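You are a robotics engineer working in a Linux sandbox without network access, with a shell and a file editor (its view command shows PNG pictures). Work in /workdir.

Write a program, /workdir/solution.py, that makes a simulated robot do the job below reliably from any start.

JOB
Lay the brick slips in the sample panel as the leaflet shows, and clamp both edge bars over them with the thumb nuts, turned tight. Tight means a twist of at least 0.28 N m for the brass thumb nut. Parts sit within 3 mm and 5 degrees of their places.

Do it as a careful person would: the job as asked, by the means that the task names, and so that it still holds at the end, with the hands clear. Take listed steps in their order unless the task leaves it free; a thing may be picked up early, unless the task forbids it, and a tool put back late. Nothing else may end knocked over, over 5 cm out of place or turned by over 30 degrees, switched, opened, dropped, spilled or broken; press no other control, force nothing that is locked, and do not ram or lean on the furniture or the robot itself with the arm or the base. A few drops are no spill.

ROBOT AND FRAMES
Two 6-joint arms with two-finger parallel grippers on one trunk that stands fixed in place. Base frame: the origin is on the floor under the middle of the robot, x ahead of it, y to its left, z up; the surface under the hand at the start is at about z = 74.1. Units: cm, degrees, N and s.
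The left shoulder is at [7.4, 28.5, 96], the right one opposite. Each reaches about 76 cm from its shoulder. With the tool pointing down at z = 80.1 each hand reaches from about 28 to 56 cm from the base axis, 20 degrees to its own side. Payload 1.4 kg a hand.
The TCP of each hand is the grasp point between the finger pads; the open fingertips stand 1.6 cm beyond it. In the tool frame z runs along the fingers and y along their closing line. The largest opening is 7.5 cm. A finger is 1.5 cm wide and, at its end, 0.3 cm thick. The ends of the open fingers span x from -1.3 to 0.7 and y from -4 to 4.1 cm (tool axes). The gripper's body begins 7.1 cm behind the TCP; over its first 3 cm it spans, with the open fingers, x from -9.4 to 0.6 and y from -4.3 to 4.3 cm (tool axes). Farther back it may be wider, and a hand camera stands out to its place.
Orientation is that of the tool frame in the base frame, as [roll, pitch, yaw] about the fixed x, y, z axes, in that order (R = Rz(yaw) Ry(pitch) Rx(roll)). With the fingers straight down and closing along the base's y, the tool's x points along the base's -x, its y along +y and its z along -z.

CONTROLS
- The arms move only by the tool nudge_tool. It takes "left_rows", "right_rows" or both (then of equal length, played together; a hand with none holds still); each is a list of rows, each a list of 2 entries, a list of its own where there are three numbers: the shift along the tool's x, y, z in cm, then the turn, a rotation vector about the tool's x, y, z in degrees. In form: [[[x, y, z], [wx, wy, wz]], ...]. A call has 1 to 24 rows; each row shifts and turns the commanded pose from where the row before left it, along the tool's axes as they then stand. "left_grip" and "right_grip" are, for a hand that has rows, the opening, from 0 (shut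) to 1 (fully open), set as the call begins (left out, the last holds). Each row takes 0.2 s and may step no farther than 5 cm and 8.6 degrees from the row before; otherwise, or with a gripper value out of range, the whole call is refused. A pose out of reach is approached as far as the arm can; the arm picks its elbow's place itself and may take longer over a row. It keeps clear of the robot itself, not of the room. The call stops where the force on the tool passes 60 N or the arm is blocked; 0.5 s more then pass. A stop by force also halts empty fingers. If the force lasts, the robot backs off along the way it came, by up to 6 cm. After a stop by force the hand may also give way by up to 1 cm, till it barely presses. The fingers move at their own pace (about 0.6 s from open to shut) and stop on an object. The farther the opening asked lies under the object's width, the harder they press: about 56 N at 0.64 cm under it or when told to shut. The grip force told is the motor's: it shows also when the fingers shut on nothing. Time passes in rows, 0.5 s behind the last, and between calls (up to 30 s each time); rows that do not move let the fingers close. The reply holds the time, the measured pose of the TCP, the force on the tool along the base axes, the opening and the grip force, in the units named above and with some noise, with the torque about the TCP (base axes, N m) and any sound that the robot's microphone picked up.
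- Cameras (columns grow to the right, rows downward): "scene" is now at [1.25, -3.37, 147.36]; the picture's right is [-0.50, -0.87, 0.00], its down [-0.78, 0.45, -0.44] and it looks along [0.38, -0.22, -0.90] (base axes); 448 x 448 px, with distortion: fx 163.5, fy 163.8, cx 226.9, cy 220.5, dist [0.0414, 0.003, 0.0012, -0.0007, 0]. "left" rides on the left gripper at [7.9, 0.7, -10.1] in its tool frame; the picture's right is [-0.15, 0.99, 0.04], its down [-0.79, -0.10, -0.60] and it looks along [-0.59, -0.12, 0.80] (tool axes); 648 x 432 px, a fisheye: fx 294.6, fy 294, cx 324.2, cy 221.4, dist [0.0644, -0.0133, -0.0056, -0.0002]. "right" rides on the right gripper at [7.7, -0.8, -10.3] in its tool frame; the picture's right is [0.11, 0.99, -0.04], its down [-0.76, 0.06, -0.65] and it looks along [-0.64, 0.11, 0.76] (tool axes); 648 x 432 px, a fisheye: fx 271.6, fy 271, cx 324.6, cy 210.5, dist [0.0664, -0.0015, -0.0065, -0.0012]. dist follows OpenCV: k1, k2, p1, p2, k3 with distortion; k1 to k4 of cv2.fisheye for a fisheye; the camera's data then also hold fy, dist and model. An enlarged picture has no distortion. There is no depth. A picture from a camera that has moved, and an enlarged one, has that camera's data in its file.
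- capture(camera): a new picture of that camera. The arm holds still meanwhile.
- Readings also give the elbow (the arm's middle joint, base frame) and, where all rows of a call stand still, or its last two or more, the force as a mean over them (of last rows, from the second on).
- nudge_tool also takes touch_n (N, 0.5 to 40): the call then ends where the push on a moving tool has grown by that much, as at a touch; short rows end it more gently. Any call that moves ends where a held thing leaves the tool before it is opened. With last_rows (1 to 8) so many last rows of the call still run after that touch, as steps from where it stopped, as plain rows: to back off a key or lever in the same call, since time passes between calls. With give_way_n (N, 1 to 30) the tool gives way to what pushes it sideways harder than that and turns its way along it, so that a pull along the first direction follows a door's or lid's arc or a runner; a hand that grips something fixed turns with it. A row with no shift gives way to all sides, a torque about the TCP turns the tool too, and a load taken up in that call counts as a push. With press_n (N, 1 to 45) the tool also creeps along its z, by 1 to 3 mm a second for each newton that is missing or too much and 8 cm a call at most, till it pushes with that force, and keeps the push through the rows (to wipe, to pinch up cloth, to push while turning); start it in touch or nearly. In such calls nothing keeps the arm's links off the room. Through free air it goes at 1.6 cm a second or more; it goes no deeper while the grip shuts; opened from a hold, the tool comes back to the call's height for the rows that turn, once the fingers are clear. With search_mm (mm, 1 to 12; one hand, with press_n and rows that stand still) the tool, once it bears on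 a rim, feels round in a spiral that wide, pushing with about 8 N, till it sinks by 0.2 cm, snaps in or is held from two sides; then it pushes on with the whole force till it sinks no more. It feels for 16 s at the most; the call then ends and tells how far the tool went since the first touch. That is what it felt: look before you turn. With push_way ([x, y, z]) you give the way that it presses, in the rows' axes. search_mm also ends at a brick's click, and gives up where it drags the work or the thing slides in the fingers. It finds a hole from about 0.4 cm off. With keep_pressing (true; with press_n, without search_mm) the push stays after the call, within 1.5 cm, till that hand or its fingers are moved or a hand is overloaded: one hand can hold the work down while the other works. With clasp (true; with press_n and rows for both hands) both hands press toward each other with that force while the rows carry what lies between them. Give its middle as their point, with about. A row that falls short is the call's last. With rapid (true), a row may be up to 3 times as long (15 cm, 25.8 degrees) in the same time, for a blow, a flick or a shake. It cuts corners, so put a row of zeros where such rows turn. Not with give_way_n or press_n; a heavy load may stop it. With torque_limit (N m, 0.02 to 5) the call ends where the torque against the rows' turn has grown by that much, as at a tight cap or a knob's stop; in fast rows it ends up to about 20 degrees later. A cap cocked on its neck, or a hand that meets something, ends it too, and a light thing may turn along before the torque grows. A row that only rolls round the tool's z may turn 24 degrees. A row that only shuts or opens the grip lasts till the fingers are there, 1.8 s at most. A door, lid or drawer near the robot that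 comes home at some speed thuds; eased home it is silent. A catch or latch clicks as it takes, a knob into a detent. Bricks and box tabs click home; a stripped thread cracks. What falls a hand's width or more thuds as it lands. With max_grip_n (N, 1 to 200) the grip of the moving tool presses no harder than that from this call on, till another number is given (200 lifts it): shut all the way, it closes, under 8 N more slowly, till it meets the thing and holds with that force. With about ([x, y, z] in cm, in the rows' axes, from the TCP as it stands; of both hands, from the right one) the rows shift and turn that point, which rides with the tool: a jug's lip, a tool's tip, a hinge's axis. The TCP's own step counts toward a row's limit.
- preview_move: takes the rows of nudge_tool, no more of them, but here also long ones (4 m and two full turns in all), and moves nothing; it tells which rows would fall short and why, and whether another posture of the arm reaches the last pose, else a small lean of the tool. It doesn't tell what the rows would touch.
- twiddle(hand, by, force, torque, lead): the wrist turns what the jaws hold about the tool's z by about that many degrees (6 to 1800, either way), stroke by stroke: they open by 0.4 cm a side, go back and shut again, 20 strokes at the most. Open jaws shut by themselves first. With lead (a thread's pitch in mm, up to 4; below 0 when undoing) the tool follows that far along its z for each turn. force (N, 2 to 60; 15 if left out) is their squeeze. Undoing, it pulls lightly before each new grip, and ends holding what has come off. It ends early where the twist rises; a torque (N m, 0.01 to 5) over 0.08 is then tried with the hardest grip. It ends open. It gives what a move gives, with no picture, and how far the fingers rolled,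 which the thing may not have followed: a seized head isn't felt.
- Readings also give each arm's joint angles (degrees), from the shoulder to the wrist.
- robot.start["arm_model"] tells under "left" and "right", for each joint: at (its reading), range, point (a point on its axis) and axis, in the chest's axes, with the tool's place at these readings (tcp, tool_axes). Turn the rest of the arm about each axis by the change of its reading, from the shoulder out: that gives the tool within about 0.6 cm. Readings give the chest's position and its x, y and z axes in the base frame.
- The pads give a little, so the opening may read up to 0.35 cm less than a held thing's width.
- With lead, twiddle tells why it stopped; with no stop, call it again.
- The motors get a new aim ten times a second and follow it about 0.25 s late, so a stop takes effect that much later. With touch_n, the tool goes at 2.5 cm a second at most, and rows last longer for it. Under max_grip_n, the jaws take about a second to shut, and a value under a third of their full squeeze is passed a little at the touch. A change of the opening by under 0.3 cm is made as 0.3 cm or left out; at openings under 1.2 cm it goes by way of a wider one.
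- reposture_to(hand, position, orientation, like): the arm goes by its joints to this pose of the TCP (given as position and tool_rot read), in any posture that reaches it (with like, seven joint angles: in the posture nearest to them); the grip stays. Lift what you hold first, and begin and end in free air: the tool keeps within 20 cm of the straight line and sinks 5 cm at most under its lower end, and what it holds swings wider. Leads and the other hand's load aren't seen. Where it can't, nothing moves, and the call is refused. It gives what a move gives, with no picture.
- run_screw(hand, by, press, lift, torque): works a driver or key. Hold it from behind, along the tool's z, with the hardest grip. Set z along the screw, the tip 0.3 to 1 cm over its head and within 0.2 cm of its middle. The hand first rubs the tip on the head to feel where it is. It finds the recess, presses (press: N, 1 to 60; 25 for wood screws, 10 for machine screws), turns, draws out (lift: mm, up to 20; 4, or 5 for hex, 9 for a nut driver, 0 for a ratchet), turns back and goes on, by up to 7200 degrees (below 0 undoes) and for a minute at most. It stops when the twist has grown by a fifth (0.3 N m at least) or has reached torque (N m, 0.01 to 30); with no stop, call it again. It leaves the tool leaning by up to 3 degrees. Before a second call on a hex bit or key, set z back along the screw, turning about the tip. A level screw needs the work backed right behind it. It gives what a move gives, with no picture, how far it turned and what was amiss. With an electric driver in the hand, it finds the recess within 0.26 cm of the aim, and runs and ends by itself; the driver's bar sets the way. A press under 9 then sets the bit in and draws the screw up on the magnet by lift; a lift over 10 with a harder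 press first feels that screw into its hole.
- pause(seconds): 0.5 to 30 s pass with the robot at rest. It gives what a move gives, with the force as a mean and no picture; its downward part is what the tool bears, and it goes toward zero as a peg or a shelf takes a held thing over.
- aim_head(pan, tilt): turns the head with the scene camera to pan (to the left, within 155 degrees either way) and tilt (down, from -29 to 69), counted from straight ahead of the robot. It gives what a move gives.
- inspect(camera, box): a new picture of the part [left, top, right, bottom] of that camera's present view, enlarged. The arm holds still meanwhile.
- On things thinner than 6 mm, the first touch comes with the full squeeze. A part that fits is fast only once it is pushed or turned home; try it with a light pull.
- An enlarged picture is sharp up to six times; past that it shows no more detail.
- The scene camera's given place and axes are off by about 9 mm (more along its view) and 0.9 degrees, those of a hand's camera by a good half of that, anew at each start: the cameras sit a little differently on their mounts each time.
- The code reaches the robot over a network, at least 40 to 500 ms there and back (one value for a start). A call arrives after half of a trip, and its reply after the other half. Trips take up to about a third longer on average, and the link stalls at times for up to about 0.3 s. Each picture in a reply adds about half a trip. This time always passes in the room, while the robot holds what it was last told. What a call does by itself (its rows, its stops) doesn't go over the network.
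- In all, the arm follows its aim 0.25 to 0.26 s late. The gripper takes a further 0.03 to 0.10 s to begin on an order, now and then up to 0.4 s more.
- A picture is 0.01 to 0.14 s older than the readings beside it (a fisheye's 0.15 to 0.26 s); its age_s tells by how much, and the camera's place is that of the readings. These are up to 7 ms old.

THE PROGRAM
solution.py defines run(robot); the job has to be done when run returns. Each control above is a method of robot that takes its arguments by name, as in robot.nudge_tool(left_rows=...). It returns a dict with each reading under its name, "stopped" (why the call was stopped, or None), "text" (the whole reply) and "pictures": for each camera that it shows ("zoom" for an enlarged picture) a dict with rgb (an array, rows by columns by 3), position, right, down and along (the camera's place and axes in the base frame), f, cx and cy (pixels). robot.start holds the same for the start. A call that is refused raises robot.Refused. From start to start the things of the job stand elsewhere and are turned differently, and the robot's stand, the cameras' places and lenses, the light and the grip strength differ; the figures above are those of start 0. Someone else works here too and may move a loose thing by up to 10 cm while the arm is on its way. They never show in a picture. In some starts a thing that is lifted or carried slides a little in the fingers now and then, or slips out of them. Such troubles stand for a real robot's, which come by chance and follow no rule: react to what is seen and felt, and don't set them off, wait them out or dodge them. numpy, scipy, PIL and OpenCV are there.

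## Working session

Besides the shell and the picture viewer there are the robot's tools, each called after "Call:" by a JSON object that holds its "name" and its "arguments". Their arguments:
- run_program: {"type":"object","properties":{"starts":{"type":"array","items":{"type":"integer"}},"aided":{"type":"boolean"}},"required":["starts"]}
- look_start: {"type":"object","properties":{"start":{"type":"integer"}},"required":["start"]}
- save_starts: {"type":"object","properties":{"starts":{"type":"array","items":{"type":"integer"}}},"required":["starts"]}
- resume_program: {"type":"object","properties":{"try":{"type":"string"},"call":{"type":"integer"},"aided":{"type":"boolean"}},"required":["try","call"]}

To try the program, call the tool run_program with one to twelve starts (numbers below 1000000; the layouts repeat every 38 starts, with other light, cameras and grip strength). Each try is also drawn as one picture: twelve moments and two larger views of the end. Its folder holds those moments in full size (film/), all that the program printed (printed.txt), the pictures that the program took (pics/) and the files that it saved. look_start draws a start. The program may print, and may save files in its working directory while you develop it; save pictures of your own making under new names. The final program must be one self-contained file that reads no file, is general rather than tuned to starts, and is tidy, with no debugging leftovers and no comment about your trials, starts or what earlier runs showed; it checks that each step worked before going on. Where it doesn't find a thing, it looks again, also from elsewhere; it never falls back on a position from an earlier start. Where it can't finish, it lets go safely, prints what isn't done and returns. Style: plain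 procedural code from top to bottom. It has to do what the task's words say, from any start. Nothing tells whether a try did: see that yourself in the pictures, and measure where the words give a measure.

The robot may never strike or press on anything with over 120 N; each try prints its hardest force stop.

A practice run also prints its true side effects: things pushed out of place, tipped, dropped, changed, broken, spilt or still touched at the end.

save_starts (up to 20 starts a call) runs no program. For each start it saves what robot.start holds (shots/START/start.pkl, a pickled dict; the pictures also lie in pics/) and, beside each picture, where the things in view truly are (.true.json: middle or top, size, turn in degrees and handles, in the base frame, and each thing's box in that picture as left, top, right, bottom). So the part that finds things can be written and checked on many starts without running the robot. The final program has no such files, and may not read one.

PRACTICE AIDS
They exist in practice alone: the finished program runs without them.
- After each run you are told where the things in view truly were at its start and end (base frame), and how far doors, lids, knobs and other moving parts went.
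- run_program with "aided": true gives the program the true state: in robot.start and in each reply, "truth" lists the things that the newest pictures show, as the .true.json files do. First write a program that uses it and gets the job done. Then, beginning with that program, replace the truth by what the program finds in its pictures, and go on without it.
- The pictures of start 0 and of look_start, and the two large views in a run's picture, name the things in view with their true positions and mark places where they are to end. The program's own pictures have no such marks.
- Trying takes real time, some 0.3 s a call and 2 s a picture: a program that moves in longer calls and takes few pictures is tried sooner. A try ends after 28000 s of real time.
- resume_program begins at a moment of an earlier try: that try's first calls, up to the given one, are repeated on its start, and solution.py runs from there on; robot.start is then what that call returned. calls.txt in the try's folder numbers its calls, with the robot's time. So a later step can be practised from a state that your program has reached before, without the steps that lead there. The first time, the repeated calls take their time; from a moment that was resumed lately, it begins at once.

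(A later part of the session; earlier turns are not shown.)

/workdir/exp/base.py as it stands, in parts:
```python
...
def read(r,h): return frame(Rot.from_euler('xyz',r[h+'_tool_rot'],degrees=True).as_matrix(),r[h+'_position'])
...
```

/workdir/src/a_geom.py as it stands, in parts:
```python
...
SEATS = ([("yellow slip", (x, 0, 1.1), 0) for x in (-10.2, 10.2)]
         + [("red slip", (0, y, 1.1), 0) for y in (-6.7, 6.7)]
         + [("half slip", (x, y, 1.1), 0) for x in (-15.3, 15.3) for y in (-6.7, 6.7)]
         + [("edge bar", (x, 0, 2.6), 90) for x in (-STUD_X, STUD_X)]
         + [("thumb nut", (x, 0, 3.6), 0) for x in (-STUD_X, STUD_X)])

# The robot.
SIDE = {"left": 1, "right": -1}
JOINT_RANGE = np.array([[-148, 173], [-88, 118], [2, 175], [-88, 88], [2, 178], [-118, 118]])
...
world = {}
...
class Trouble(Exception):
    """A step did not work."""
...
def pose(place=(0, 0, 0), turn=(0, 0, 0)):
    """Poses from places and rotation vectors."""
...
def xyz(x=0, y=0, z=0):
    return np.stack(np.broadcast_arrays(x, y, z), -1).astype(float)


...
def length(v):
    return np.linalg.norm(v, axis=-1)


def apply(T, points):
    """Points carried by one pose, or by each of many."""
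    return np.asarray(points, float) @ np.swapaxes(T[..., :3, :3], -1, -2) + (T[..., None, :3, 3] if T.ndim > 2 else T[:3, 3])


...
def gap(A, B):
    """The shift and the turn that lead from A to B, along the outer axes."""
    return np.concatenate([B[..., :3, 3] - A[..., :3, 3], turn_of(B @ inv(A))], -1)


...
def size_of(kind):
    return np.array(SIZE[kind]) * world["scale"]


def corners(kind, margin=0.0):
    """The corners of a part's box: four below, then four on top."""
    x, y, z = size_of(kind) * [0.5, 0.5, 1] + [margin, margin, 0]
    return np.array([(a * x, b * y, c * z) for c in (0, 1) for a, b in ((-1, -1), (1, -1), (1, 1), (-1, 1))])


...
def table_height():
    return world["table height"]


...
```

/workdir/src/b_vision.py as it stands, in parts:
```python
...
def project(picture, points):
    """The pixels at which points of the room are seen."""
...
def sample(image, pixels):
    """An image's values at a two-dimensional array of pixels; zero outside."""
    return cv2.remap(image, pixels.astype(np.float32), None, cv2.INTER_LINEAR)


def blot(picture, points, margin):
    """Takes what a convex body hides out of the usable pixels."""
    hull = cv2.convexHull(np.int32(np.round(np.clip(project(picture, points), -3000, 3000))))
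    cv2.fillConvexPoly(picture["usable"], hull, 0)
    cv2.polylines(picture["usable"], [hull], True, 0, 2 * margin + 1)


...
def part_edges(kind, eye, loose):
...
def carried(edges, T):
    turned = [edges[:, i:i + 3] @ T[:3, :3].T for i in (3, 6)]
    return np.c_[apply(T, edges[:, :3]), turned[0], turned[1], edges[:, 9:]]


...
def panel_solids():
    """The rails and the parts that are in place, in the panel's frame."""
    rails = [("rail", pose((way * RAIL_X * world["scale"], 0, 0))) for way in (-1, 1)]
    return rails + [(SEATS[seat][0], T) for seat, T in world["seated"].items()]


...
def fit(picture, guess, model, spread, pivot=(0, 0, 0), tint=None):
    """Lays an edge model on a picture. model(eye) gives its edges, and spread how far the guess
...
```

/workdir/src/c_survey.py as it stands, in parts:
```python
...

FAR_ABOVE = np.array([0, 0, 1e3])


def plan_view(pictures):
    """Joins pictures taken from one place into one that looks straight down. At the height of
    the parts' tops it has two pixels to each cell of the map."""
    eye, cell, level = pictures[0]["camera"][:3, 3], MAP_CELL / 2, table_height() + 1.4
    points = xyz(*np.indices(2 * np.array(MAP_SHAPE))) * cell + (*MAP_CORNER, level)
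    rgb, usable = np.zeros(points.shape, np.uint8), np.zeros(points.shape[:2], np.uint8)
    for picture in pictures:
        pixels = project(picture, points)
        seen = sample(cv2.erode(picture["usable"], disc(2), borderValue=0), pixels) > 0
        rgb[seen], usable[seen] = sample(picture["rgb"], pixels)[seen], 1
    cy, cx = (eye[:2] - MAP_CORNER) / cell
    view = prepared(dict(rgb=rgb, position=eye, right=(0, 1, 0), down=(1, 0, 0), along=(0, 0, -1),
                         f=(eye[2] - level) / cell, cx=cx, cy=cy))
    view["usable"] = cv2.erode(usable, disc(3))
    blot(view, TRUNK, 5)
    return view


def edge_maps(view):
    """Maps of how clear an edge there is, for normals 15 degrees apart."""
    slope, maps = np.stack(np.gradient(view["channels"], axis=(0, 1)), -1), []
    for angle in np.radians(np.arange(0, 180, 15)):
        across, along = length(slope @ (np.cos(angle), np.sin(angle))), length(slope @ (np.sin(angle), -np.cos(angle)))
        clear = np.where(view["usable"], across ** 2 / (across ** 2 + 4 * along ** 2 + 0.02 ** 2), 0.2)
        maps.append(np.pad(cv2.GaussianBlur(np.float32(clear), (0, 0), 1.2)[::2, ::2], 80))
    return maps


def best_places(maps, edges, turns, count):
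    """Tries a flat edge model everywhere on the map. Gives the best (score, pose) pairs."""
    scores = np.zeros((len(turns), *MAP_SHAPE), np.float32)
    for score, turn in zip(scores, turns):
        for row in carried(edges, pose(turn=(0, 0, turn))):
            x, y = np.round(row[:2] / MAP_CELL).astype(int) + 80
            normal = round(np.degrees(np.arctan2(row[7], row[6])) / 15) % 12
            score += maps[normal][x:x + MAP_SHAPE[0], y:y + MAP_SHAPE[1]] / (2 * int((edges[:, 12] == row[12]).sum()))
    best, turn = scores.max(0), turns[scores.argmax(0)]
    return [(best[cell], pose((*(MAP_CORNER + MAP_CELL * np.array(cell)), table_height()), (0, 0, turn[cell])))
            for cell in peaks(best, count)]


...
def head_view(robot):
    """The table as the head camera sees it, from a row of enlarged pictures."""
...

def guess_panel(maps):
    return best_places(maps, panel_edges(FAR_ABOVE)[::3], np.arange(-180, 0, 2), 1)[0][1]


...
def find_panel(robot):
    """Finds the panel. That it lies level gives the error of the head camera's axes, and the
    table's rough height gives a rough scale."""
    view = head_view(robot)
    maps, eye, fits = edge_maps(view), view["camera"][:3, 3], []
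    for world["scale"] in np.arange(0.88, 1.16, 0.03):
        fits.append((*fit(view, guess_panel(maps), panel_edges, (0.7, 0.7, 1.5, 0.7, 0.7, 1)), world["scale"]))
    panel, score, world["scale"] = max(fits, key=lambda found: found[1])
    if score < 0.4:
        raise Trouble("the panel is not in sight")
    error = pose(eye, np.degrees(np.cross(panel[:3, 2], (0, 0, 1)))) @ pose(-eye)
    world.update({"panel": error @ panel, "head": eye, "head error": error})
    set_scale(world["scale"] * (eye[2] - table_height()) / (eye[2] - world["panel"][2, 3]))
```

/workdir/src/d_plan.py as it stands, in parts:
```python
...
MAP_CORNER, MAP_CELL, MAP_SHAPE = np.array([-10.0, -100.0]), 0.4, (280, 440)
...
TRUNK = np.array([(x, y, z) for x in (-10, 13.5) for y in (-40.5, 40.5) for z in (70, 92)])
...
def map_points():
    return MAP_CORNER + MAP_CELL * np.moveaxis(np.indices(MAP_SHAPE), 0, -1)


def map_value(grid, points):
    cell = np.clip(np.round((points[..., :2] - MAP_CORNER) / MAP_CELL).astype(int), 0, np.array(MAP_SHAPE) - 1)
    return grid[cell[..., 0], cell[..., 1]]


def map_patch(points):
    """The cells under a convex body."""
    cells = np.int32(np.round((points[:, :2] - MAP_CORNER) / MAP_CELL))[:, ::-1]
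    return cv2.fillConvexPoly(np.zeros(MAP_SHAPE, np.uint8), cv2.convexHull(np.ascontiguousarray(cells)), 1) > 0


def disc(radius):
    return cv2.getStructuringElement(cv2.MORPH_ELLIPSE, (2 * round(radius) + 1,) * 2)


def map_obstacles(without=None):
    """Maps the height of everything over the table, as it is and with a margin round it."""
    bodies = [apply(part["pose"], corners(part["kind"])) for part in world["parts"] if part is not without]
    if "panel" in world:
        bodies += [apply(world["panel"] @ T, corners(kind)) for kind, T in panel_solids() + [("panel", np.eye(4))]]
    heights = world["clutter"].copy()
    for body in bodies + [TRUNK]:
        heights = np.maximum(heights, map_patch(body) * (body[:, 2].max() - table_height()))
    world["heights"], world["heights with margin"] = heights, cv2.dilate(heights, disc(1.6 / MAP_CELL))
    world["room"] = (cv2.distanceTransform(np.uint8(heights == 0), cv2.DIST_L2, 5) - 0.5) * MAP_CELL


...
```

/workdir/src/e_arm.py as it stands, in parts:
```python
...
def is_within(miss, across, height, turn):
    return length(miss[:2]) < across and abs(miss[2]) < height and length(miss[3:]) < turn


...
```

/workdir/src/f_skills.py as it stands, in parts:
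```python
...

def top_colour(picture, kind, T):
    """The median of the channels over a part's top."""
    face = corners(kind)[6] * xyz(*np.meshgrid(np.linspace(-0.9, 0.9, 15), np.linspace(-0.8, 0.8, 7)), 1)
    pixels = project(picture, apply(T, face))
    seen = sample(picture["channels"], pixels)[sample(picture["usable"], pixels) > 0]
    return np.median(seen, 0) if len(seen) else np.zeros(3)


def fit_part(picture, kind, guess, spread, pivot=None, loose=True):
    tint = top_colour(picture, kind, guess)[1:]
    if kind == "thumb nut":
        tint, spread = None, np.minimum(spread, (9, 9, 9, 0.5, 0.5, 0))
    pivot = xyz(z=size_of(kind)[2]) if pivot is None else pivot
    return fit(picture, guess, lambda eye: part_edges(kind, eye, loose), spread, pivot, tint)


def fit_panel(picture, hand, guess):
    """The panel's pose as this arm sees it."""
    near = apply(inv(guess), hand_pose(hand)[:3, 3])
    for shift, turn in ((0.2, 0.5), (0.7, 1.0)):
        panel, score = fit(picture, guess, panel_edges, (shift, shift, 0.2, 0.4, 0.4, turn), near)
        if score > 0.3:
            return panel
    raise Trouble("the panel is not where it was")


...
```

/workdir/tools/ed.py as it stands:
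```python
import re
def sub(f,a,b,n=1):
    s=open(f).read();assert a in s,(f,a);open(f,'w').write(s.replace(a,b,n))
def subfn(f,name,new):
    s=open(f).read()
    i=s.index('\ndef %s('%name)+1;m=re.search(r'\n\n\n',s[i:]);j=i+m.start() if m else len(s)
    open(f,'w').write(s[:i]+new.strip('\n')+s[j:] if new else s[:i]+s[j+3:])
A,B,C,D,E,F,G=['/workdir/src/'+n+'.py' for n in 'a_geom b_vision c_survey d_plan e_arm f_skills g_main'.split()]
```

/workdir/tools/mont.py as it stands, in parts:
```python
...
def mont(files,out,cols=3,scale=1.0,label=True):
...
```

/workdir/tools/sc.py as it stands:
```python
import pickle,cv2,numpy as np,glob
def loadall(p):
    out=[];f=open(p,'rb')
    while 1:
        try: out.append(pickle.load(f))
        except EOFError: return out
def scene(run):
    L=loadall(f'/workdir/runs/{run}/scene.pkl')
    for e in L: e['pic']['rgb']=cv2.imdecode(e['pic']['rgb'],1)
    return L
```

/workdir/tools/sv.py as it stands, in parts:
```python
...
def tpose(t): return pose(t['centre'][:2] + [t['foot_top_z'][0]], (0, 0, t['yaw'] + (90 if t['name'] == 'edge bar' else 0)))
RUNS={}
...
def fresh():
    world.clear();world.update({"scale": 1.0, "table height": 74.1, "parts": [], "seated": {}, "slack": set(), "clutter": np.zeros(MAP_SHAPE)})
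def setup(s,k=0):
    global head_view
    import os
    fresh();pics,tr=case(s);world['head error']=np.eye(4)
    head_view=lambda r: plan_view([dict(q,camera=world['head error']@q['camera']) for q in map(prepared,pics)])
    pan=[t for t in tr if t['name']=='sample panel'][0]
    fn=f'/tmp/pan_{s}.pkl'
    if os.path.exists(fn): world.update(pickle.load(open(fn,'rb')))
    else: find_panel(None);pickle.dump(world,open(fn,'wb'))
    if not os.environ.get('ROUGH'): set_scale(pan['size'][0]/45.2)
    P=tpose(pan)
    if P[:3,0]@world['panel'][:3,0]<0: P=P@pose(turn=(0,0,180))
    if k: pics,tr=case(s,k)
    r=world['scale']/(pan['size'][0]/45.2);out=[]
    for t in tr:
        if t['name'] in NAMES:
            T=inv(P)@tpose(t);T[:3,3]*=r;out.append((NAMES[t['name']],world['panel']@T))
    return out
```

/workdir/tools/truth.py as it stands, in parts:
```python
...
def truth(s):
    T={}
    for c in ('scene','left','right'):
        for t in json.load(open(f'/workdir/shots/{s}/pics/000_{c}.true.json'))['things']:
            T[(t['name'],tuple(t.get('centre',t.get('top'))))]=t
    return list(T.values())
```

View /tmp/a.png

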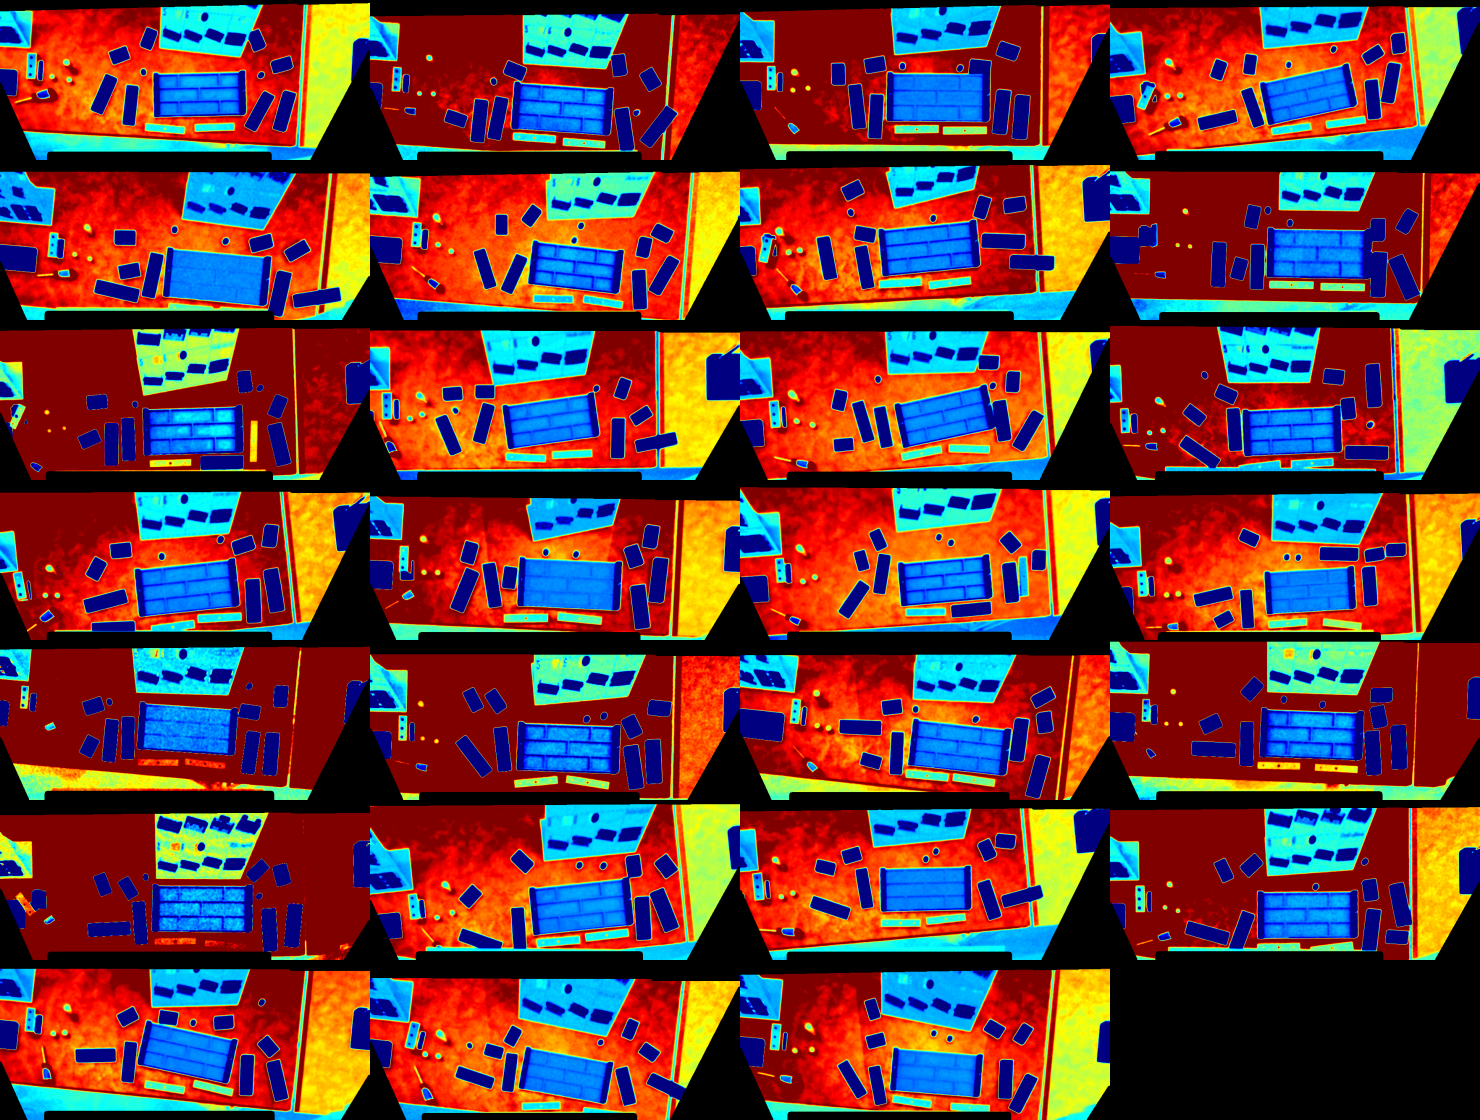

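```bash
cd /workdir; python3 - <<'EOF'
exec(open('/workdir/tools/ed.py').read())
s=open(F).read();i=s.index('def top_colour');j=s.index('def fit_panel');moved=s[i:j];open(F,'w').write(s[:i]+s[j:])
open(B,'w').write(open(B).read()) if 0 else None
b=open(B).read().rstrip('\n')+'\n\n\n'+moved.rstrip('\n')+'\n\n';open(B,'w').write(b)
subfn(C,'peaks','')
subfn(C,'best_places','''
def best_places(maps, edges, turns, count, where=True):
    """Tries a flat edge model all over the map. Gives the poses where it matches best."""
    scores = np.zeros((len(turns), *MAP_SHAPE), np.float32)
    for score, turn in zip(scores, turns):
        for row in carried(edges, pose(turn=(0, 0, turn))):
            x, y = np.round(row[:2] / MAP_CELL).astype(int) + 80
            normal = round(np.degrees(np.arctan2(row[7], row[6])) / 15) % 12
            score += maps[normal][x:x + MAP_SHAPE[0], y:y + MAP_SHAPE[1]] / int((edges[:, 12] == row[12]).sum())
    best, turn = scores.max(0) * where, turns[scores.argmax(0)]
    peak = (best == cv2.dilate(best, disc(5))) & (best > 0.4)
    return pose(xyz(*map_points()[peak].T, table_height()), xyz(z=turn[peak]))[np.argsort(-best[peak])[:count]]
''')
sub(C,'np.arange(-180, 0, 2), 1)[0][1]','np.arange(-180, 0, 2), 1)[0]')
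sub(C,'''    error = pose(eye,''','''    world["table tint"] = table_colour(view) - top_colour(view, "panel", panel)
    error = pose(eye,''')
sub(C,'def guess_panel','''def on_map(view, image):
    """What an image of the view shows at each cell of the table top."""
    return sample(np.float32(image), project(view, xyz(*np.moveaxis(map_points(), -1, 0), table_height())))


def table_colour(view):
    bare = (on_map(view, view["usable"]) > 0.9) & world["table"]
    if bare.sum() < 100:
        raise Trouble("the table is not in sight")
    return np.percentile(on_map(view, view["channels"])[bare], 40, axis=0)


def colours(view):
    """The view's channels against the grey of the panel, whatever the camera's colour cast."""
    return cv2.GaussianBlur(view["channels"], (0, 0), 1) - table_colour(view) + world["table tint"]


def has_colour(kind, colour):
    light, warm, red = np.moveaxis(colour, -1, 0)
    if kind == "edge bar":
        return (light < 0) & (np.hypot(warm + 0.04, 1.5 * (red + 0.01)) < 0.1)
    if kind in ("red slip", "half slip"):
        return (red > 0.07) & (red > 0.62 * warm)
    return (warm > 0.06) & (red < 0.62 * warm)


def guess_panel''')
open(C,'a').write('''

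def find_leaflets(view):
    """The standing leaflets, each as the four corners of its foot and the two of its ridge."""
    colour, tint = on_map(view, colours(view)), world["table tint"][1:]
    paper = (length(colour[..., 1:] - 0.17 * tint) < 0.36 * length(tint)) & (colour[..., 0] > -0.25)
    paper &= (on_map(view, view["usable"]) > 0.9) & ~map_patch(apply(world["panel"], corners("panel", 1.2)))
    leaflets = []
    for outline in cv2.findContours(cv2.morphologyEx(np.uint8(paper), cv2.MORPH_OPEN, np.ones((3, 3))), cv2.RETR_EXTERNAL, cv2.CHAIN_APPROX_SIMPLE)[0]:
        hull = MAP_CORNER + MAP_CELL * cv2.approxPolyDP(cv2.convexHull(outline), 2.5, True)[:, 0, ::-1]
        if cv2.contourArea(outline) * MAP_CELL ** 2 > 80 and hull[:, 0].min() > 35:
            sides = np.roll(hull, -1, 0) - hull
            front = np.argmax(sides[:, 1] - 2 * np.abs(sides[:, 0]) - 3 * (hull[:, 0] + sides[:, 0] / 2))
            along = xyz(*sides[front]) / length(sides[front])
            back = np.cross(along, (0, 0, 1)) * np.clip(length(sides[front]), 38, 50)
            profile = np.array([0 * back, 0.46 * back, 0.23 * back + xyz(z=0.63 * length(back))])
            leaflets.append(xyz(*hull[front], table_height()) + np.r_[profile, profile + xyz(*sides[front])])
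    return leaflets


def find_parts(view):
    """The loose parts in view."""
    maps, colour, found = edge_maps(view), colours(view), []
    for kind in dict.fromkeys(kind for kind, _, _ in SEATS):
        coloured = np.float32(has_colour(kind, colour) & (view["usable"] > 0))
        least = 0.15 if kind == "thumb nut" else 0.7
        turns = np.zeros(1) if kind == "thumb nut" else np.arange(0, 180, 3)
        edges = part_edges(kind, FAR_ABOVE + 1, False)
        for guess in best_places(maps, edges, turns, 16, cv2.blur(coloured, (13, 13))[::2, ::2] > 0.7 * least):
            T, score = fit_part(view, kind, guess, (0.4, 0.4, 0.5, 0.1, 0.1, 2), loose=False)
            seen, right = (sample(np.float32(image), top_pixels(view, kind, T)).mean() for image in (view["usable"], coloured))
            found.append((score, kind, T, seen, right))
    return found
''')
subfn(B,'top_colour','''
def top_pixels(picture, kind, T):
    face = corners(kind)[6] * xyz(*np.meshgrid(np.linspace(-0.9, 0.9, 15), np.linspace(-0.8, 0.8, 7)), 1)
    return project(picture, apply(T, face))


def top_colour(picture, kind, T):
    """The median of the channels over a part's top."""
    pixels = top_pixels(picture, kind, T)
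    seen = sample(picture["channels"], pixels)[sample(picture["usable"], pixels) > 0]
    return np.median(seen, 0) if len(seen) else np.zeros(3)
''')
sub('/workdir/tools/sv.py','"clutter": np.zeros(MAP_SHAPE)}','"clutter": np.zeros(MAP_SHAPE),"table": map_points()[...,0]>25}')
sub('/workdir/tools/sv.py',"    if not os.environ","    v=head_view(None);world['table tint']=table_colour(v)-top_colour(v,'panel',world['panel'])\n    if not os.environ")
EOF
cat > /tmp/t2.py <<'EOF'
exec(open('/workdir/tools/sv.py').read())
A={}
for s in sorted(RUNS):
    tp=setup(s);v=head_view(None)
    L=find_leaflets(v)
    tl=[t for t in truth(s) if t['name']=='leaflet']
    print(s,[(l[[0,3],:2].mean(0).round(1).tolist(),round(length(l[0]-l[3]))) for l in L],[(apply(tpose(t),(0,-t['size'][1]/2,0))[:2].round(1).tolist(),t['size']) for t in tl])
    for l in L: blot(v,l,0)
    for sc,k,T,seen,right in find_parts(v):
        ok=any(k==k2 and length(gap(T,T2)[:2])<1.3 for k2,T2 in tp)
        on=any(length(gap(T,T2)[:2])<max(size_of(k2)[0],size_of(k)[0])/2+1 for k2,T2 in tp)
        A.setdefault((k,'true' if ok else 'overlap' if on else 'false'),[]).append((sc,seen,right/max(seen,.01),s,*T[:2,3]))
pickle.dump(A,open('/tmp/A.pkl','wb'))
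for k in sorted(A):
    a=np.array(A[k]);print(k,len(a))
    if k[1]=='true': print(a[a[:,0].argsort()[:4]]);print(a[a[:,2].argsort()[:2]])
    else:
        a=a[(a[:,2]>(.15 if k[0]=='thumb nut' else .7))&(a[:,1]>.5)];print(a[(-a[:,0]).argsort()[:4]])
EOF
time python3 /tmp/t2.py
```

```text
2 [([69.2, 69.4], 12), ([66.6, -19.8], 39)] []
3 [([62.8, 70.0], 11), ([59.8, -17.0], 40)] [([59.4, -16.5], [40.3, 18.5, 25.5])]
7 [([67.4, -19.8], 45), ([61.8, 68.6], 14)] []
8 [([70.8, -19.8], 45), ([55.4, 68.0], 15)] []
9 [([61.4, 64.0], 23), ([60.6, -30.8], 40)] [([59.6, -29.2], [39.6, 18.2, 25.0])]
10 [([65.2, 65.0], 21), ([63.6, -30.2], 40)] [([63.8, -29.5], [41.6, 19.1, 26.3])]
11 [([73.2, -16.6], 39), ([60.6, 71.6], 8)] []
12 [([67.2, -23.8], 38), ([65.6, 67.0], 17)] []
13 [([59.0, -12.2], 41), ([53.2, 70.8], 10)] []
14 [([62.6, -4.6], 44), ([58.2, 71.8], 8)] []
15 [([66.4, -15.6], 42), ([54.2, 68.6], 14)] []
16 [([61.8, 0.4], 39)] []
17 [([64.6, -12.2], 43), ([47.6, 72.2], 7)] [([64.1, -11.7], [42.8, 19.6, 27.0])]
18 [([63.4, 69.0], 13), ([66.0, -20.6], 38)] []
19 [([69.6, -21.2], 45), ([55.2, 66.6], 18)] []
20 [([61.8, -22.4], 42), ([50.0, 69.0], 13)] [([61.1, -22.7], [42.3, 19.4, 26.7])]
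22 [([72.2, 69.6], 12), ([65.6, -11.0], 44)] []
23 [([62.4, -25.2], 45), ([57.0, 67.8], 16)] []
24 [([68.0, 63.4], 25), ([62.4, -26.0], 38)] [([63.1, -25.3], [39.1, 17.9, 24.7])]
25 [([65.8, 67.4], 16), ([66.0, -20.8], 44)] []
27 [([53.8, 68.6], 14), ([53.4, -18.8], 41)] [([53.3, -18.5], [41.2, 18.9, 26.0])]
28 [([64.8, -29.2], 44), ([47.4, 66.2], 19)] []
29 [([71.2, -9.2], 43), ([57.6, 72.2], 7)] []
32 [([56.6, -19.8], 41), ([53.2, 69.4], 12)] []
33 [([72.2, 68.8], 14), ([69.8, -17.0], 41)] []
34 [([62.8, 67.2], 17), ([59.4, -16.4], 43)] [([59.7, -15.6], [43.4, 19.9, 27.4])]
37 [([63.6, 67.2], 17), ([61.8, -13.0], 44)] []
('edge bar', 'false') 165
[[  0.45   0.68   0.74  23.    52.34  60.22]
 [  0.41   1.     0.85  18.    39.19 -38.43]
 [  0.4    1.     0.77  13.    36.51   3.25]
 [  0.39   0.77   0.76  19.    50.77  57.19]]
('edge bar', 'overlap') 219
[[  0.51   0.87   0.85  13.    25.26 -45.08]
 [  0.48   1.     0.81  23.    23.37 -10.46]
 [  0.46   1.     0.79  15.    28.18 -17.36]
 [  0.45   1.     0.8   18.    24.62  -5.8 ]]
('edge bar', 'true') 48
[[  0.69   1.     0.99  28.    22.99 -13.92]
 [  0.72   1.     0.99  15.    27.1  -10.73]
 [  0.73   1.     1.    14.    26.59 -20.73]
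 [  0.73   1.     1.    33.    29.48 -26.02]]
[[ 0.83  1.    0.98 18.   24.58  1.66]
 [ 0.79  1.    0.98 27.   23.1  -7.63]]
('half slip', 'false') 79
[[ 0.49  0.52  1.   32.   35.62 72.38]
 [ 0.37  0.69  1.   27.   34.04 67.67]
 [ 0.37  1.    1.   10.   45.66 64.27]
 [ 0.33  1.    1.   15.   34.87 67.82]]
('half slip', 'overlap') 192
[[ 0.56  1.    1.   23.   33.07 12.37]
 [ 0.55  1.    1.   23.   30.6  23.26]
 [ 0.54  1.    1.   32.   25.56 24.77]
 [ 0.54  1.    1.   11.   34.23 15.91]]
('half slip', 'true') 108
[[  0.44   1.     1.    20.    23.88  21.88]
 [  0.51   1.     1.     9.    53.66  16.48]
 [  0.52   1.     1.    28.    44.75  28.39]
 [  0.53   1.     1.    37.    57.7  -45.62]]
[[  0.76   1.     1.    34.    57.64 -48.63]
 [  0.82   1.     1.    29.    66.89 -42.13]]
('red slip', 'false') 67
[[ 0.43  0.6   1.   37.   50.13 74.02]
 [ 0.4   0.56  1.   19.   40.84 72.8 ]
 [ 0.36  0.8   1.    9.   45.35 69.1 ]
 [ 0.3   0.67  0.91 34.   42.4  69.86]]
('red slip', 'overlap') 311
[[  0.82   0.5    0.99  15.    70.49 -37.96]
 [  0.73   0.5    0.89   2.    75.84 -44.64]
 [  0.72   0.57   0.82  28.    64.1  -49.3 ]
 [  0.48   1.     0.76  17.    60.5  -45.05]]
('red slip', 'true') 54
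[[ 0.43  1.    0.99 28.   28.79  5.08]
 [ 0.51  1.    1.   10.   38.75 21.5 ]
 [ 0.52  1.    1.    8.   33.47 25.17]
 [ 0.58  1.    1.   19.   46.    8.53]]
[[ 0.43  1.    0.99 28.   28.79  5.08]
 [ 0.81  1.    1.    2.   45.86 26.8 ]]
('thumb nut', 'false') 287
[[  0.52   1.     0.92  14.    39.88  10.37]
 [  0.5    1.     0.24  20.    36.72   0.55]
 [  0.5    1.     0.76  17.    36.92   9.41]
 [  0.5    1.     0.61  10.    39.43 -40.7 ]]
('thumb nut', 'overlap') 91
[[ 0.52  1.    0.83 34.   39.25  2.21]
 [ 0.51  1.    0.83 16.   36.69 11.04]
 [ 0.51  1.    0.84 13.   37.34  6.42]
 [ 0.51  1.    0.84 23.   40.16  4.24]]
('thumb nut', 'true') 54
[[  0.76   1.     0.66  17.    54.01  -1.14]
 [  0.76   1.     0.76  20.    53.57 -13.9 ]
 [  0.78   1.     0.75  20.    53.65  -8.35]
 [  0.79   1.     0.51  10.    52.27 -21.58]]
[[  0.83   1.     0.34  16.    40.49 -48.35]
 [  0.82   1.     0.35   3.    36.71 -51.5 ]]
('yellow slip', 'false') 141
[[  0.79   0.86   0.91  27.    59.83 -97.53]
 [  0.78   0.64   0.99  19.    72.04 -99.15]
 [  0.72   0.54   0.95  20.    62.01 -96.45]
 [  0.7    0.53   0.98   2.    62.28 -97.26]]
('yellow slip', 'overlap') 230
[[  0.32   1.     0.89  11.    51.97 -44.84]
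 [  0.28   1.     0.73  12.    41.23 -52.33]
 [  0.19   1.     0.78   9.    26.23  12.93]
 [  0.17   1.     0.73  11.    51.31 -55.04]]
('yellow slip', 'true') 54
[[  0.61   1.     1.    34.    30.29 -46.31]
 [  0.66   1.     1.    32.    28.36 -49.41]
 [  0.74   1.     1.     3.    28.76 -45.68]
 [  0.75   0.99   0.92  28.    23.1   23.69]]
[[ 0.84  0.78  0.9  17.   19.52 22.22]
 [ 0.75  0.99  0.92 28.   23.1  23.69]]
real	1m12.389s
user	1m31.813s
sys	0m1.129s
```

```bash
cd /workdir; python3 - <<'EOF'
exec(open('/workdir/tools/ed.py').read())
sub(A,'\n# The robot.','KINDS = list(dict.fromkeys(kind for kind, _, _ in SEATS))\n\n# The robot.')
subfn(C,'find_parts','''
def share(view, mask, kind, T):
    """How much of a part's top lies on the mask."""
    return sample(np.float32(mask), top_pixels(view, kind, T)).mean()


def footprint(kind, T, margin=0.0):
    return map_patch(apply(T, corners(kind, margin)))


def candidates(view):
    """What has the outline and the colour of a part, as (score, kind, pose), the best first."""
    maps, colour, found = edge_maps(view), colours(view), []
    near = length(map_points() - world["panel"][:2, 3]) < 70
    for kind in KINDS:
        least_score, least_seen, least_coloured = SIGNS[kind]
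        coloured, edges = has_colour(kind, colour) & (view["usable"] > 0), part_edges(kind, FAR_ABOVE, False)
        where = near & (cv2.blur(np.float32(coloured), (13, 13))[::2, ::2] > 0.7 * least_coloured)
        for guess in best_places(maps, edges, np.arange(0, 1 if kind == "thumb nut" else 180, 3), 16, where):
            T, score = fit(view, guess, lambda _: edges, (0.4, 0.4, 0.5, 0, 0, 2 * (kind != "thumb nut")))
            seen = share(view, view["usable"], kind, T)
            if score > least_score and seen > least_seen and share(view, coloured, kind, T) > least_coloured * seen:
                found.append((score + 0.3 * seen, kind, T))
    return sorted(found, key=lambda candidate: -candidate[0])


def find_parts(view):
    """Brings the loose parts up to date as far as the view shows the table."""
    eye = view["camera"][:3, 3]
    hidden = [part for part in world["parts"] if share(view, view["usable"], part["kind"], part["pose"]) < 0.98]
    world["parts"], seated = [], [{"kind": SEATS[seat][0], "pose": world["panel"] @ T} for seat, T in world["seated"].items()]

    def overlaps(kind, T, others):
        cells = footprint(kind, T)
        return any((cells & footprint(other["kind"], other["pose"])).sum() > 0.3 * cells.sum() for other in others)

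    for _, kind, T in candidates(view):
        alike = [other for other in world["parts"] + seated if LOOKS[other["kind"]] == LOOKS[kind]]
        if not overlaps(kind, T, alike):
            support = np.percentile(panel_heights()[footprint(kind, T, -0.6)], [20, 80]).mean()
            top = apply(T, xyz(z=size_of(kind)[2]))
            along_ray = (top - eye) / (top - eye)[2] * (table_height() + support - T[2, 3])
            world["parts"].append({"kind": kind, "pose": pose(along_ray) @ T})
    world["parts"] += [part for part in hidden if not overlaps(part["kind"], part["pose"], world["parts"])]


def map_table(view):
    """Maps the bare table, and as clutter the leaflets and whatever else is not of the kit."""
    colour, tint = colours(view), world["table tint"][1:]
    smooth = length(np.concatenate(np.gradient(colour, axis=(0, 1)), -1)) < 0.02
    seen = on_map(view, view["usable"]) > 0.9
    bare = seen & (on_map(view, smooth & (colour[..., 1:] @ tint > 0.5 * tint @ tint)) > 0.9)
    kit = np.any([footprint(part["kind"], part["pose"], 2.6) for part in world["parts"]] + [footprint("panel", world["panel"], 4)], 0)
    _, labels = cv2.connectedComponents(cv2.morphologyEx(np.uint8(bare | kit), cv2.MORPH_OPEN, disc(6.5 / MAP_CELL)))
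    top = np.uint8(map_patch(map_points()[labels == map_value(labels, world["panel"][:3, 3])]))
    things = cv2.morphologyEx(np.uint8(seen & ~bare & ~kit) & cv2.erode(top, disc(5 / MAP_CELL)), cv2.MORPH_OPEN, disc(2))
    world["table"], world["clutter"] = (bare | kit) & (cv2.erode(top, disc(2 / MAP_CELL)) > 0), CLUTTER_HEIGHT * things
    for foot, _, ridge, *_ in world["leaflets"]:
        pass
''')
sub(C,'''    for foot, _, ridge, *_ in world["leaflets"]:
        pass''','''    for leaflet in world["leaflets"]:
        rise = leaflet[2] - leaflet[0]
        height = rise[2] * (1 - np.abs((map_points() - leaflet[2, :2]) @ rise[:2]) / (rise[:2] @ rise[:2]))
        world["clutter"] = np.maximum(world["clutter"], map_patch(leaflet) * height)


def survey(robot):
    """Looks over the whole table with the head camera; the arms have to be parked."""
    view = head_view(robot)
    panel, score = max((fit(view, guess, panel_edges, (0.5, 0.5, 0, 0, 0, 1)) for guess in (world["panel"], guess_panel(edge_maps(view)))),
                       key=lambda found: found[1])
    if score > 0.3 and not is_within(gap(world["panel"], panel), 0.3, 1, 0.6):
        world["panel"] = panel
    world["leaflets"] = find_leaflets(view)
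    for leaflet in world["leaflets"]:
        blot(view, leaflet, 0)
    find_parts(view)
    map_table(view)
''')
sub(C,'FAR_ABOVE = np.array([0, 0, 1e3])','''FAR_ABOVE = np.array([1, 0, 1e3])
CLUTTER_HEIGHT = 5.5
LOOKS = {"yellow slip": "yellow", "red slip": "red", "half slip": "red", "edge bar": "grey", "thumb nut": "yellow"}
# What a part must show at least: its edge score, the share of it in view, and the share in its colour.
SIGNS = {"yellow slip": (0.5, 0.65, 0.85), "red slip": (0.5, 0.65, 0.9), "half slip": (0.5, 0.98, 0.9),
         "edge bar": (0.58, 0.65, 0.7), "thumb nut": (0.62, 0.98, 0.15)}''')
sub(C,'''    if kind == "edge bar":
        return (light''','''    if LOOKS[kind] == "grey":
        return (light''')
sub(C,'if kind in ("red slip", "half slip"):','if LOOKS[kind] == "red":')
subfn(D,'map_obstacles','''
def heights_of(bodies):
    return np.max([map_patch(body) * (body[:, 2].max() - table_height()) for body in bodies], 0)


def panel_heights():
    return heights_of([apply(world["panel"] @ T, corners(kind)) for kind, T in panel_solids() + [("panel", np.eye(4))]])


def map_obstacles(without=None):
    """Maps the height of everything over the table, as it is and with a margin round it."""
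    loose = [apply(part["pose"], corners(part["kind"])) for part in world["parts"] if part is not without]
    heights = np.maximum(heights_of(loose + [TRUNK]), np.maximum(world["clutter"], panel_heights() if "panel" in world else 0))
    world["heights"], world["heights with margin"] = heights, cv2.dilate(heights, disc(1.6 / MAP_CELL))
    world["room"] = (cv2.distanceTransform(np.uint8(heights == 0), cv2.DIST_L2, 5) - 0.5) * MAP_CELL
''')
EOF
cat >> tools/sv.py <<'EOF'
def draw_world(v):
    im=v['rgb'][...,::-1].copy();im[v['usable']==0]//=2
    col=dict(zip(KINDS,[(0,255,255),(0,0,255),(255,0,255),(255,255,0),(0,255,0)]))
    for p in world['parts']: cv2.polylines(im,[np.int32(project(v,apply(p['pose'],corners(p['kind'])[4:])).round())],True,col[p['kind']],2)
    for m,c in ((world['table'],(0,200,0)),(world['clutter']>0,(255,0,0))):
        for o in cv2.findContours(np.uint8(m),cv2.RETR_LIST,1)[0]:
            P=MAP_CORNER+MAP_CELL*o[:,0,::-1];cv2.polylines(im,[np.int32(project(v,xyz(*P.T,table_height())))],True,c,2)
    return im[500:110:-1,::-1].copy()
def compare(tp):
    miss=[(k,T[:2,3].round().tolist()) for k,T in tp if not any(p['kind']==k and length(gap(T,p['pose'])[:3])<1.3 for p in world['parts']) and T[2,3]<table_height()+.5]
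    extra=[(p['kind'],p['pose'][:3,3].round(1).tolist()) for p in world['parts'] if not any(p['kind']==k and length(gap(T,p['pose'])[:3])<1.3 for k,T in tp)]
    err=[min([length(gap(T,p['pose'])[:3]) for k,T in tp]) for p in world['parts']]
    return 'miss',miss,'extra',extra,'err %.2f'%max(err+[0])
EOF
cat > tools/svall.py <<'EOF'
exec(open('/workdir/tools/sv.py').read())
ims=[]
for s in ([int(a) if a.isdigit() else a for a in sys.argv[1:]] or sorted(RUNS)):
    tp=setup(s);t=time.time();survey(None);print(s,*compare(tp),'%.1f'%(time.time()-t))
    ims.append(draw_world(head_view(None)));cv2.putText(ims[-1],str(s),(5,40),0,1.4,(0,0,255),3)
mont(ims,'/tmp/a.png',*((4,.45) if len(ims)>6 else (2,.8)))
EOF
time python3 tools/svall.py
```

```text
2 miss [('half slip', [71.0, -47.0])] extra [] err 0.47 3.6
3 miss [] extra [] err 0.47 3.8
7 miss [] extra [] err 0.50 4.2
8 miss [] extra [] err 0.52 3.9
9 miss [('edge bar', [19.0, -15.0]), ('edge bar', [17.0, -40.0])] extra [] err 0.50 4.1
10 miss [] extra [] err 0.43 3.6
11 miss [] extra [] err 0.51 3.9
12 miss [] extra [] err 0.74 4.7
13 miss [] extra [] err 0.45 4.7
14 miss [] extra [] err 0.42 4.3
15 miss [] extra [] err 0.27 3.7
16 miss [('edge bar', [20.0, 5.0])] extra [] err 0.42 3.8
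17 miss [] extra [] err 0.31 3.9
18 miss [] extra [] err 0.37 4.0
19 miss [] extra [] err 0.53 3.6
20 miss [] extra [] err 0.36 3.6
22 miss [] extra [] err 0.40 3.9
23 miss [] extra [] err 0.74 4.4
24 miss [] extra [] err 0.44 4.1
25 miss [] extra [] err 0.53 3.9
27 miss [] extra [] err 0.44 3.9
28 miss [('red slip', [29.0, 5.0])] extra [('half slip', [33.9, 5.4, 73.5])] err 4.93 3.9
29 miss [] extra [] err 0.41 3.7
32 miss [('edge bar', [20.0, -4.0]), ('edge bar', [20.0, -30.0])] extra [] err 0.36 3.9
33 miss [] extra [] err 0.49 4.0
34 miss [('edge bar', [18.0, -35.0])] extra [] err 0.73 3.9
37 miss [] extra [] err 0.36 3.8
real	1m51.552s
user	2m11.486s
sys	0m2.201s
```

View /tmp/a.png

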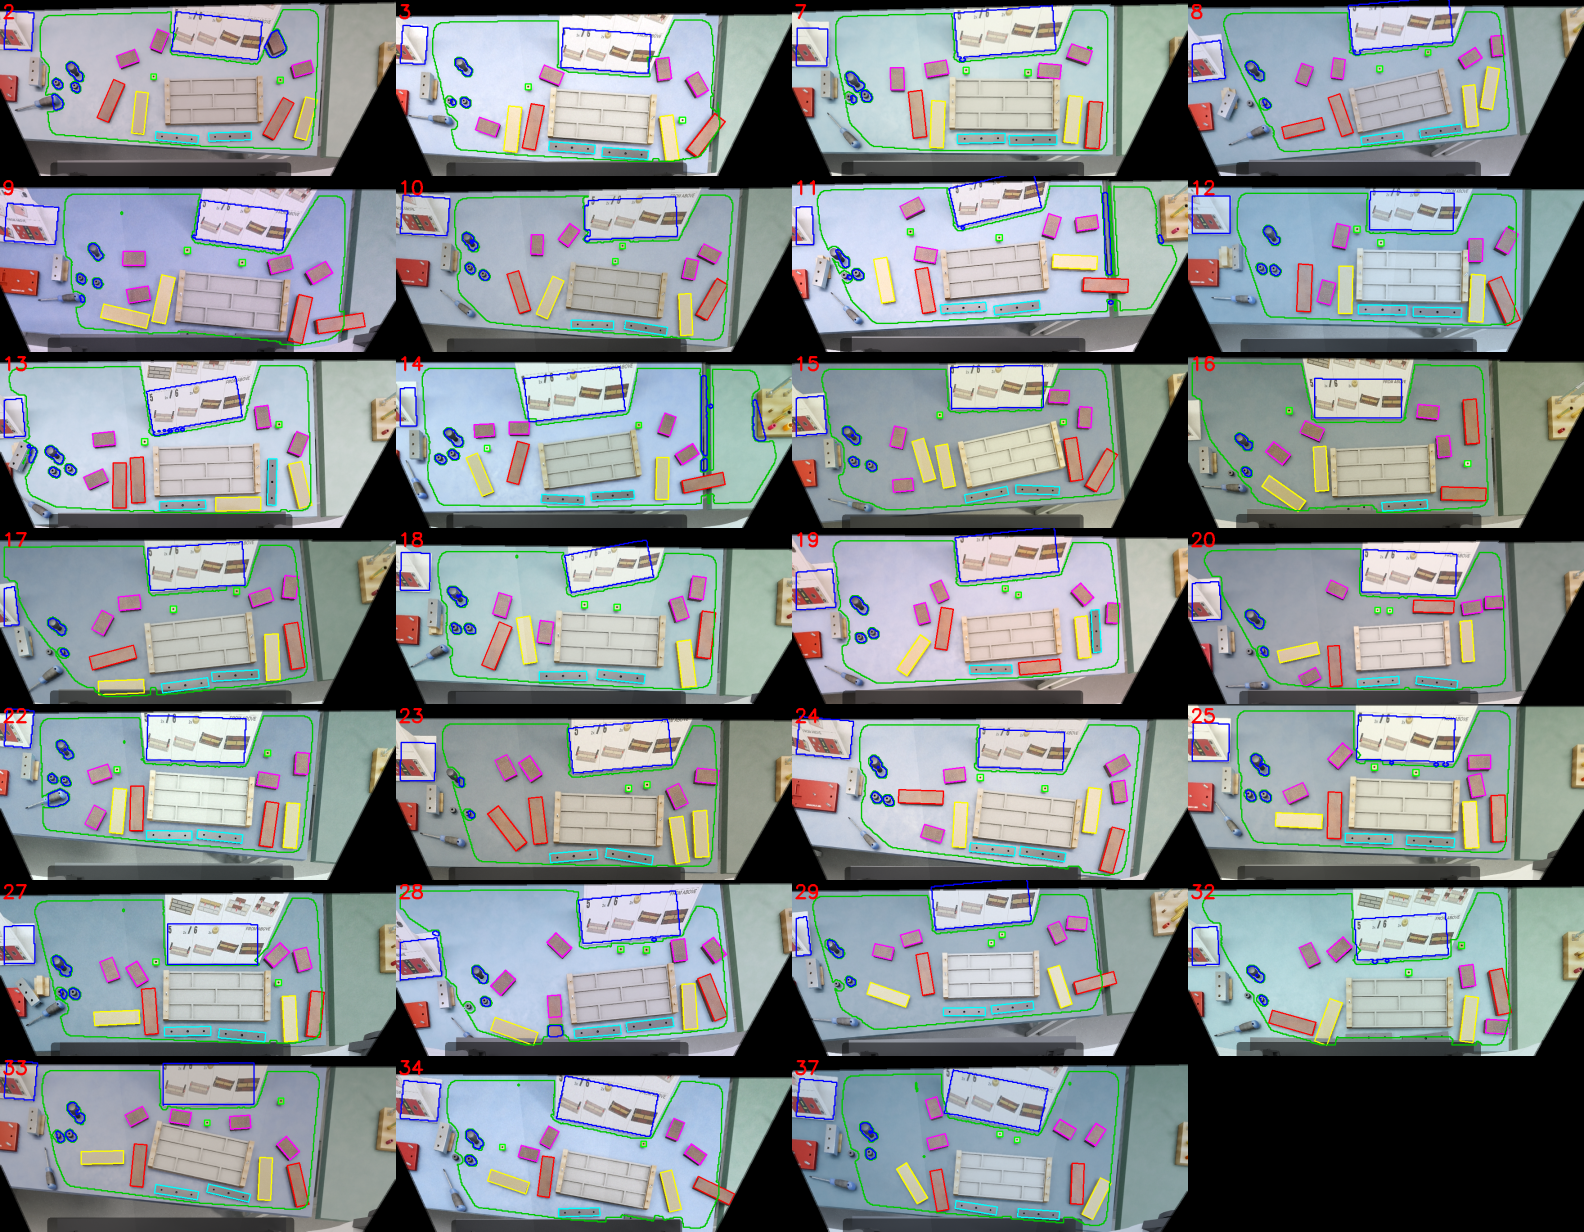

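```bash
cd /workdir; python3 - <<'EOF'
exec(open('/workdir/tools/ed.py').read())
subfn(C,'best_places','''
def best_places(maps, edges, turns, where=True, least=0.0):
    """Tries a flat edge model all over the map. Gives the poses where it matches, the best first.
    Even the weakest of its four sides has to be clearer than least."""
    best, best_turn = np.zeros((2, *MAP_SHAPE))
    normals = np.degrees(np.arctan2(edges[:, 7], edges[:, 6]))
    sides = np.round(normals / 90).astype(int) % 4
    for turn in turns:
        clear = np.zeros((4, *MAP_SHAPE), np.float32)
        cells = np.round(apply(pose(turn=(0, 0, turn)), edges[:, :3]) / MAP_CELL).astype(int) + MAP_BORDER
        for (x, y, _), normal, side in zip(cells, normals, sides):
            clear[side] += maps[round((normal + turn) / 15) % 12][x:x + MAP_SHAPE[0], y:y + MAP_SHAPE[1]]
        clear /= np.bincount(sides)[:, None, None]
        score = clear.mean(0) * (clear.min(0) > least) * where
        best, best_turn = np.maximum(best, score), np.where(score > best, turn, best_turn)
    peak = (best == cv2.dilate(best, disc(5))) & (best > 0)
    return pose(xyz(*map_points()[peak].T, table_height()), xyz(z=best_turn[peak]))[np.argsort(-best[peak])]
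''')
sub(C,'[::2, ::2], 80))','[::2, ::2], MAP_BORDER))')
sub(C,'CLUTTER_HEIGHT = 5.5','MAP_BORDER = 80\nCLUTTER_HEIGHT = 5.5')
sub(C,'np.arange(-180, 0, 2), 1)[0]','np.arange(-180, 0, 2))[0]')
sub(C,'180, 3), 16, where):','180, 3), where, least_clear)[:16]:')
sub(C,'least_score, least_seen, least_coloured =','least_clear, least_score, least_seen, least_coloured =')
s=open(C).read();i=s.index('# What a part must');j=s.index('\n\n\ndef plan_view')
open(C,'w').write(s[:i]+'''# What a part must show at least: its weakest side, its fit, the share of it in view and the share in its colour.
SIGNS = {"yellow slip": (0.03, 0.35, 0.65, 0.9), "red slip": (0.03, 0.35, 0.65, 0.95), "half slip": (0.25, 0.5, 0.75, 0.9),
         "edge bar": (0.03, 0.58, 0.65, 0.7), "thumb nut": (0.03, 0.62, 0.9, 0.15)}'''+s[j:])
sub(C,'''    kit = np.any([footprint(part["kind"], part["pose"], 2.6) for part in world["parts"]] + [footprint("panel", world["panel"], 4)], 0)
    _, labels = cv2.connectedComponents(cv2.morphologyEx(np.uint8(bare | kit), cv2.MORPH_OPEN, disc(6.5 / MAP_CELL)))
''','''    panel = footprint("panel", world["panel"], 4)
    kit = np.any([footprint(part["kind"], part["pose"], 2.6) for part in world["parts"]] + [panel], 0)
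    _, labels = cv2.connectedComponents(cv2.morphologyEx(np.uint8(bare | panel), cv2.MORPH_OPEN, disc(3)))
''')
sub(C,'blot(view, leaflet, 0)','blot(view, leaflet, 3)')
sub(C,'(bare | kit) & (cv2.erode(top, disc(2 / MAP_CELL)) > 0)','(bare | kit) & (cv2.erode(top, disc(2)) > 0)')
EOF
time python3 tools/svall.py | grep -v "miss \[\] extra \[\]"
```

```text
9 miss [('edge bar', [19.0, -15.0]), ('edge bar', [17.0, -40.0])] extra [] err 0.50 3.1
16 miss [('edge bar', [20.0, 5.0])] extra [] err 0.42 3.1
32 miss [('edge bar', [20.0, -4.0])] extra [] err 0.36 3.2
34 miss [('edge bar', [18.0, -35.0])] extra [] err 0.73 3.0
real	1m28.961s
user	1m49.869s
sys	0m1.011s
```

```bash
cd /workdir; cp /tmp/a.png /tmp/b.png; rm /tmp/pan_*; time ROUGH=1 python3 tools/svall.py | grep -v "miss \[\] extra \[\]"; python3 -c "
import cv2;i=cv2.imread('/tmp/b.png');cv2.imwrite('/tmp/b.png',cv2.resize(i,None,fx=.85,fy=.85,interpolation=cv2.INTER_AREA))"
```

```text
9 miss [('edge bar', [19.0, -15.0]), ('edge bar', [17.0, -39.0])] extra [] err 0.48 3.3
16 miss [('edge bar', [20.0, 4.0])] extra [] err 0.41 3.3
32 miss [('edge bar', [20.0, -4.0])] extra [] err 0.37 3.7
34 miss [('edge bar', [18.0, -37.0])] extra [] err 0.61 3.4
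real	4m22.678s
user	5m17.367s
sys	0m2.085s
```

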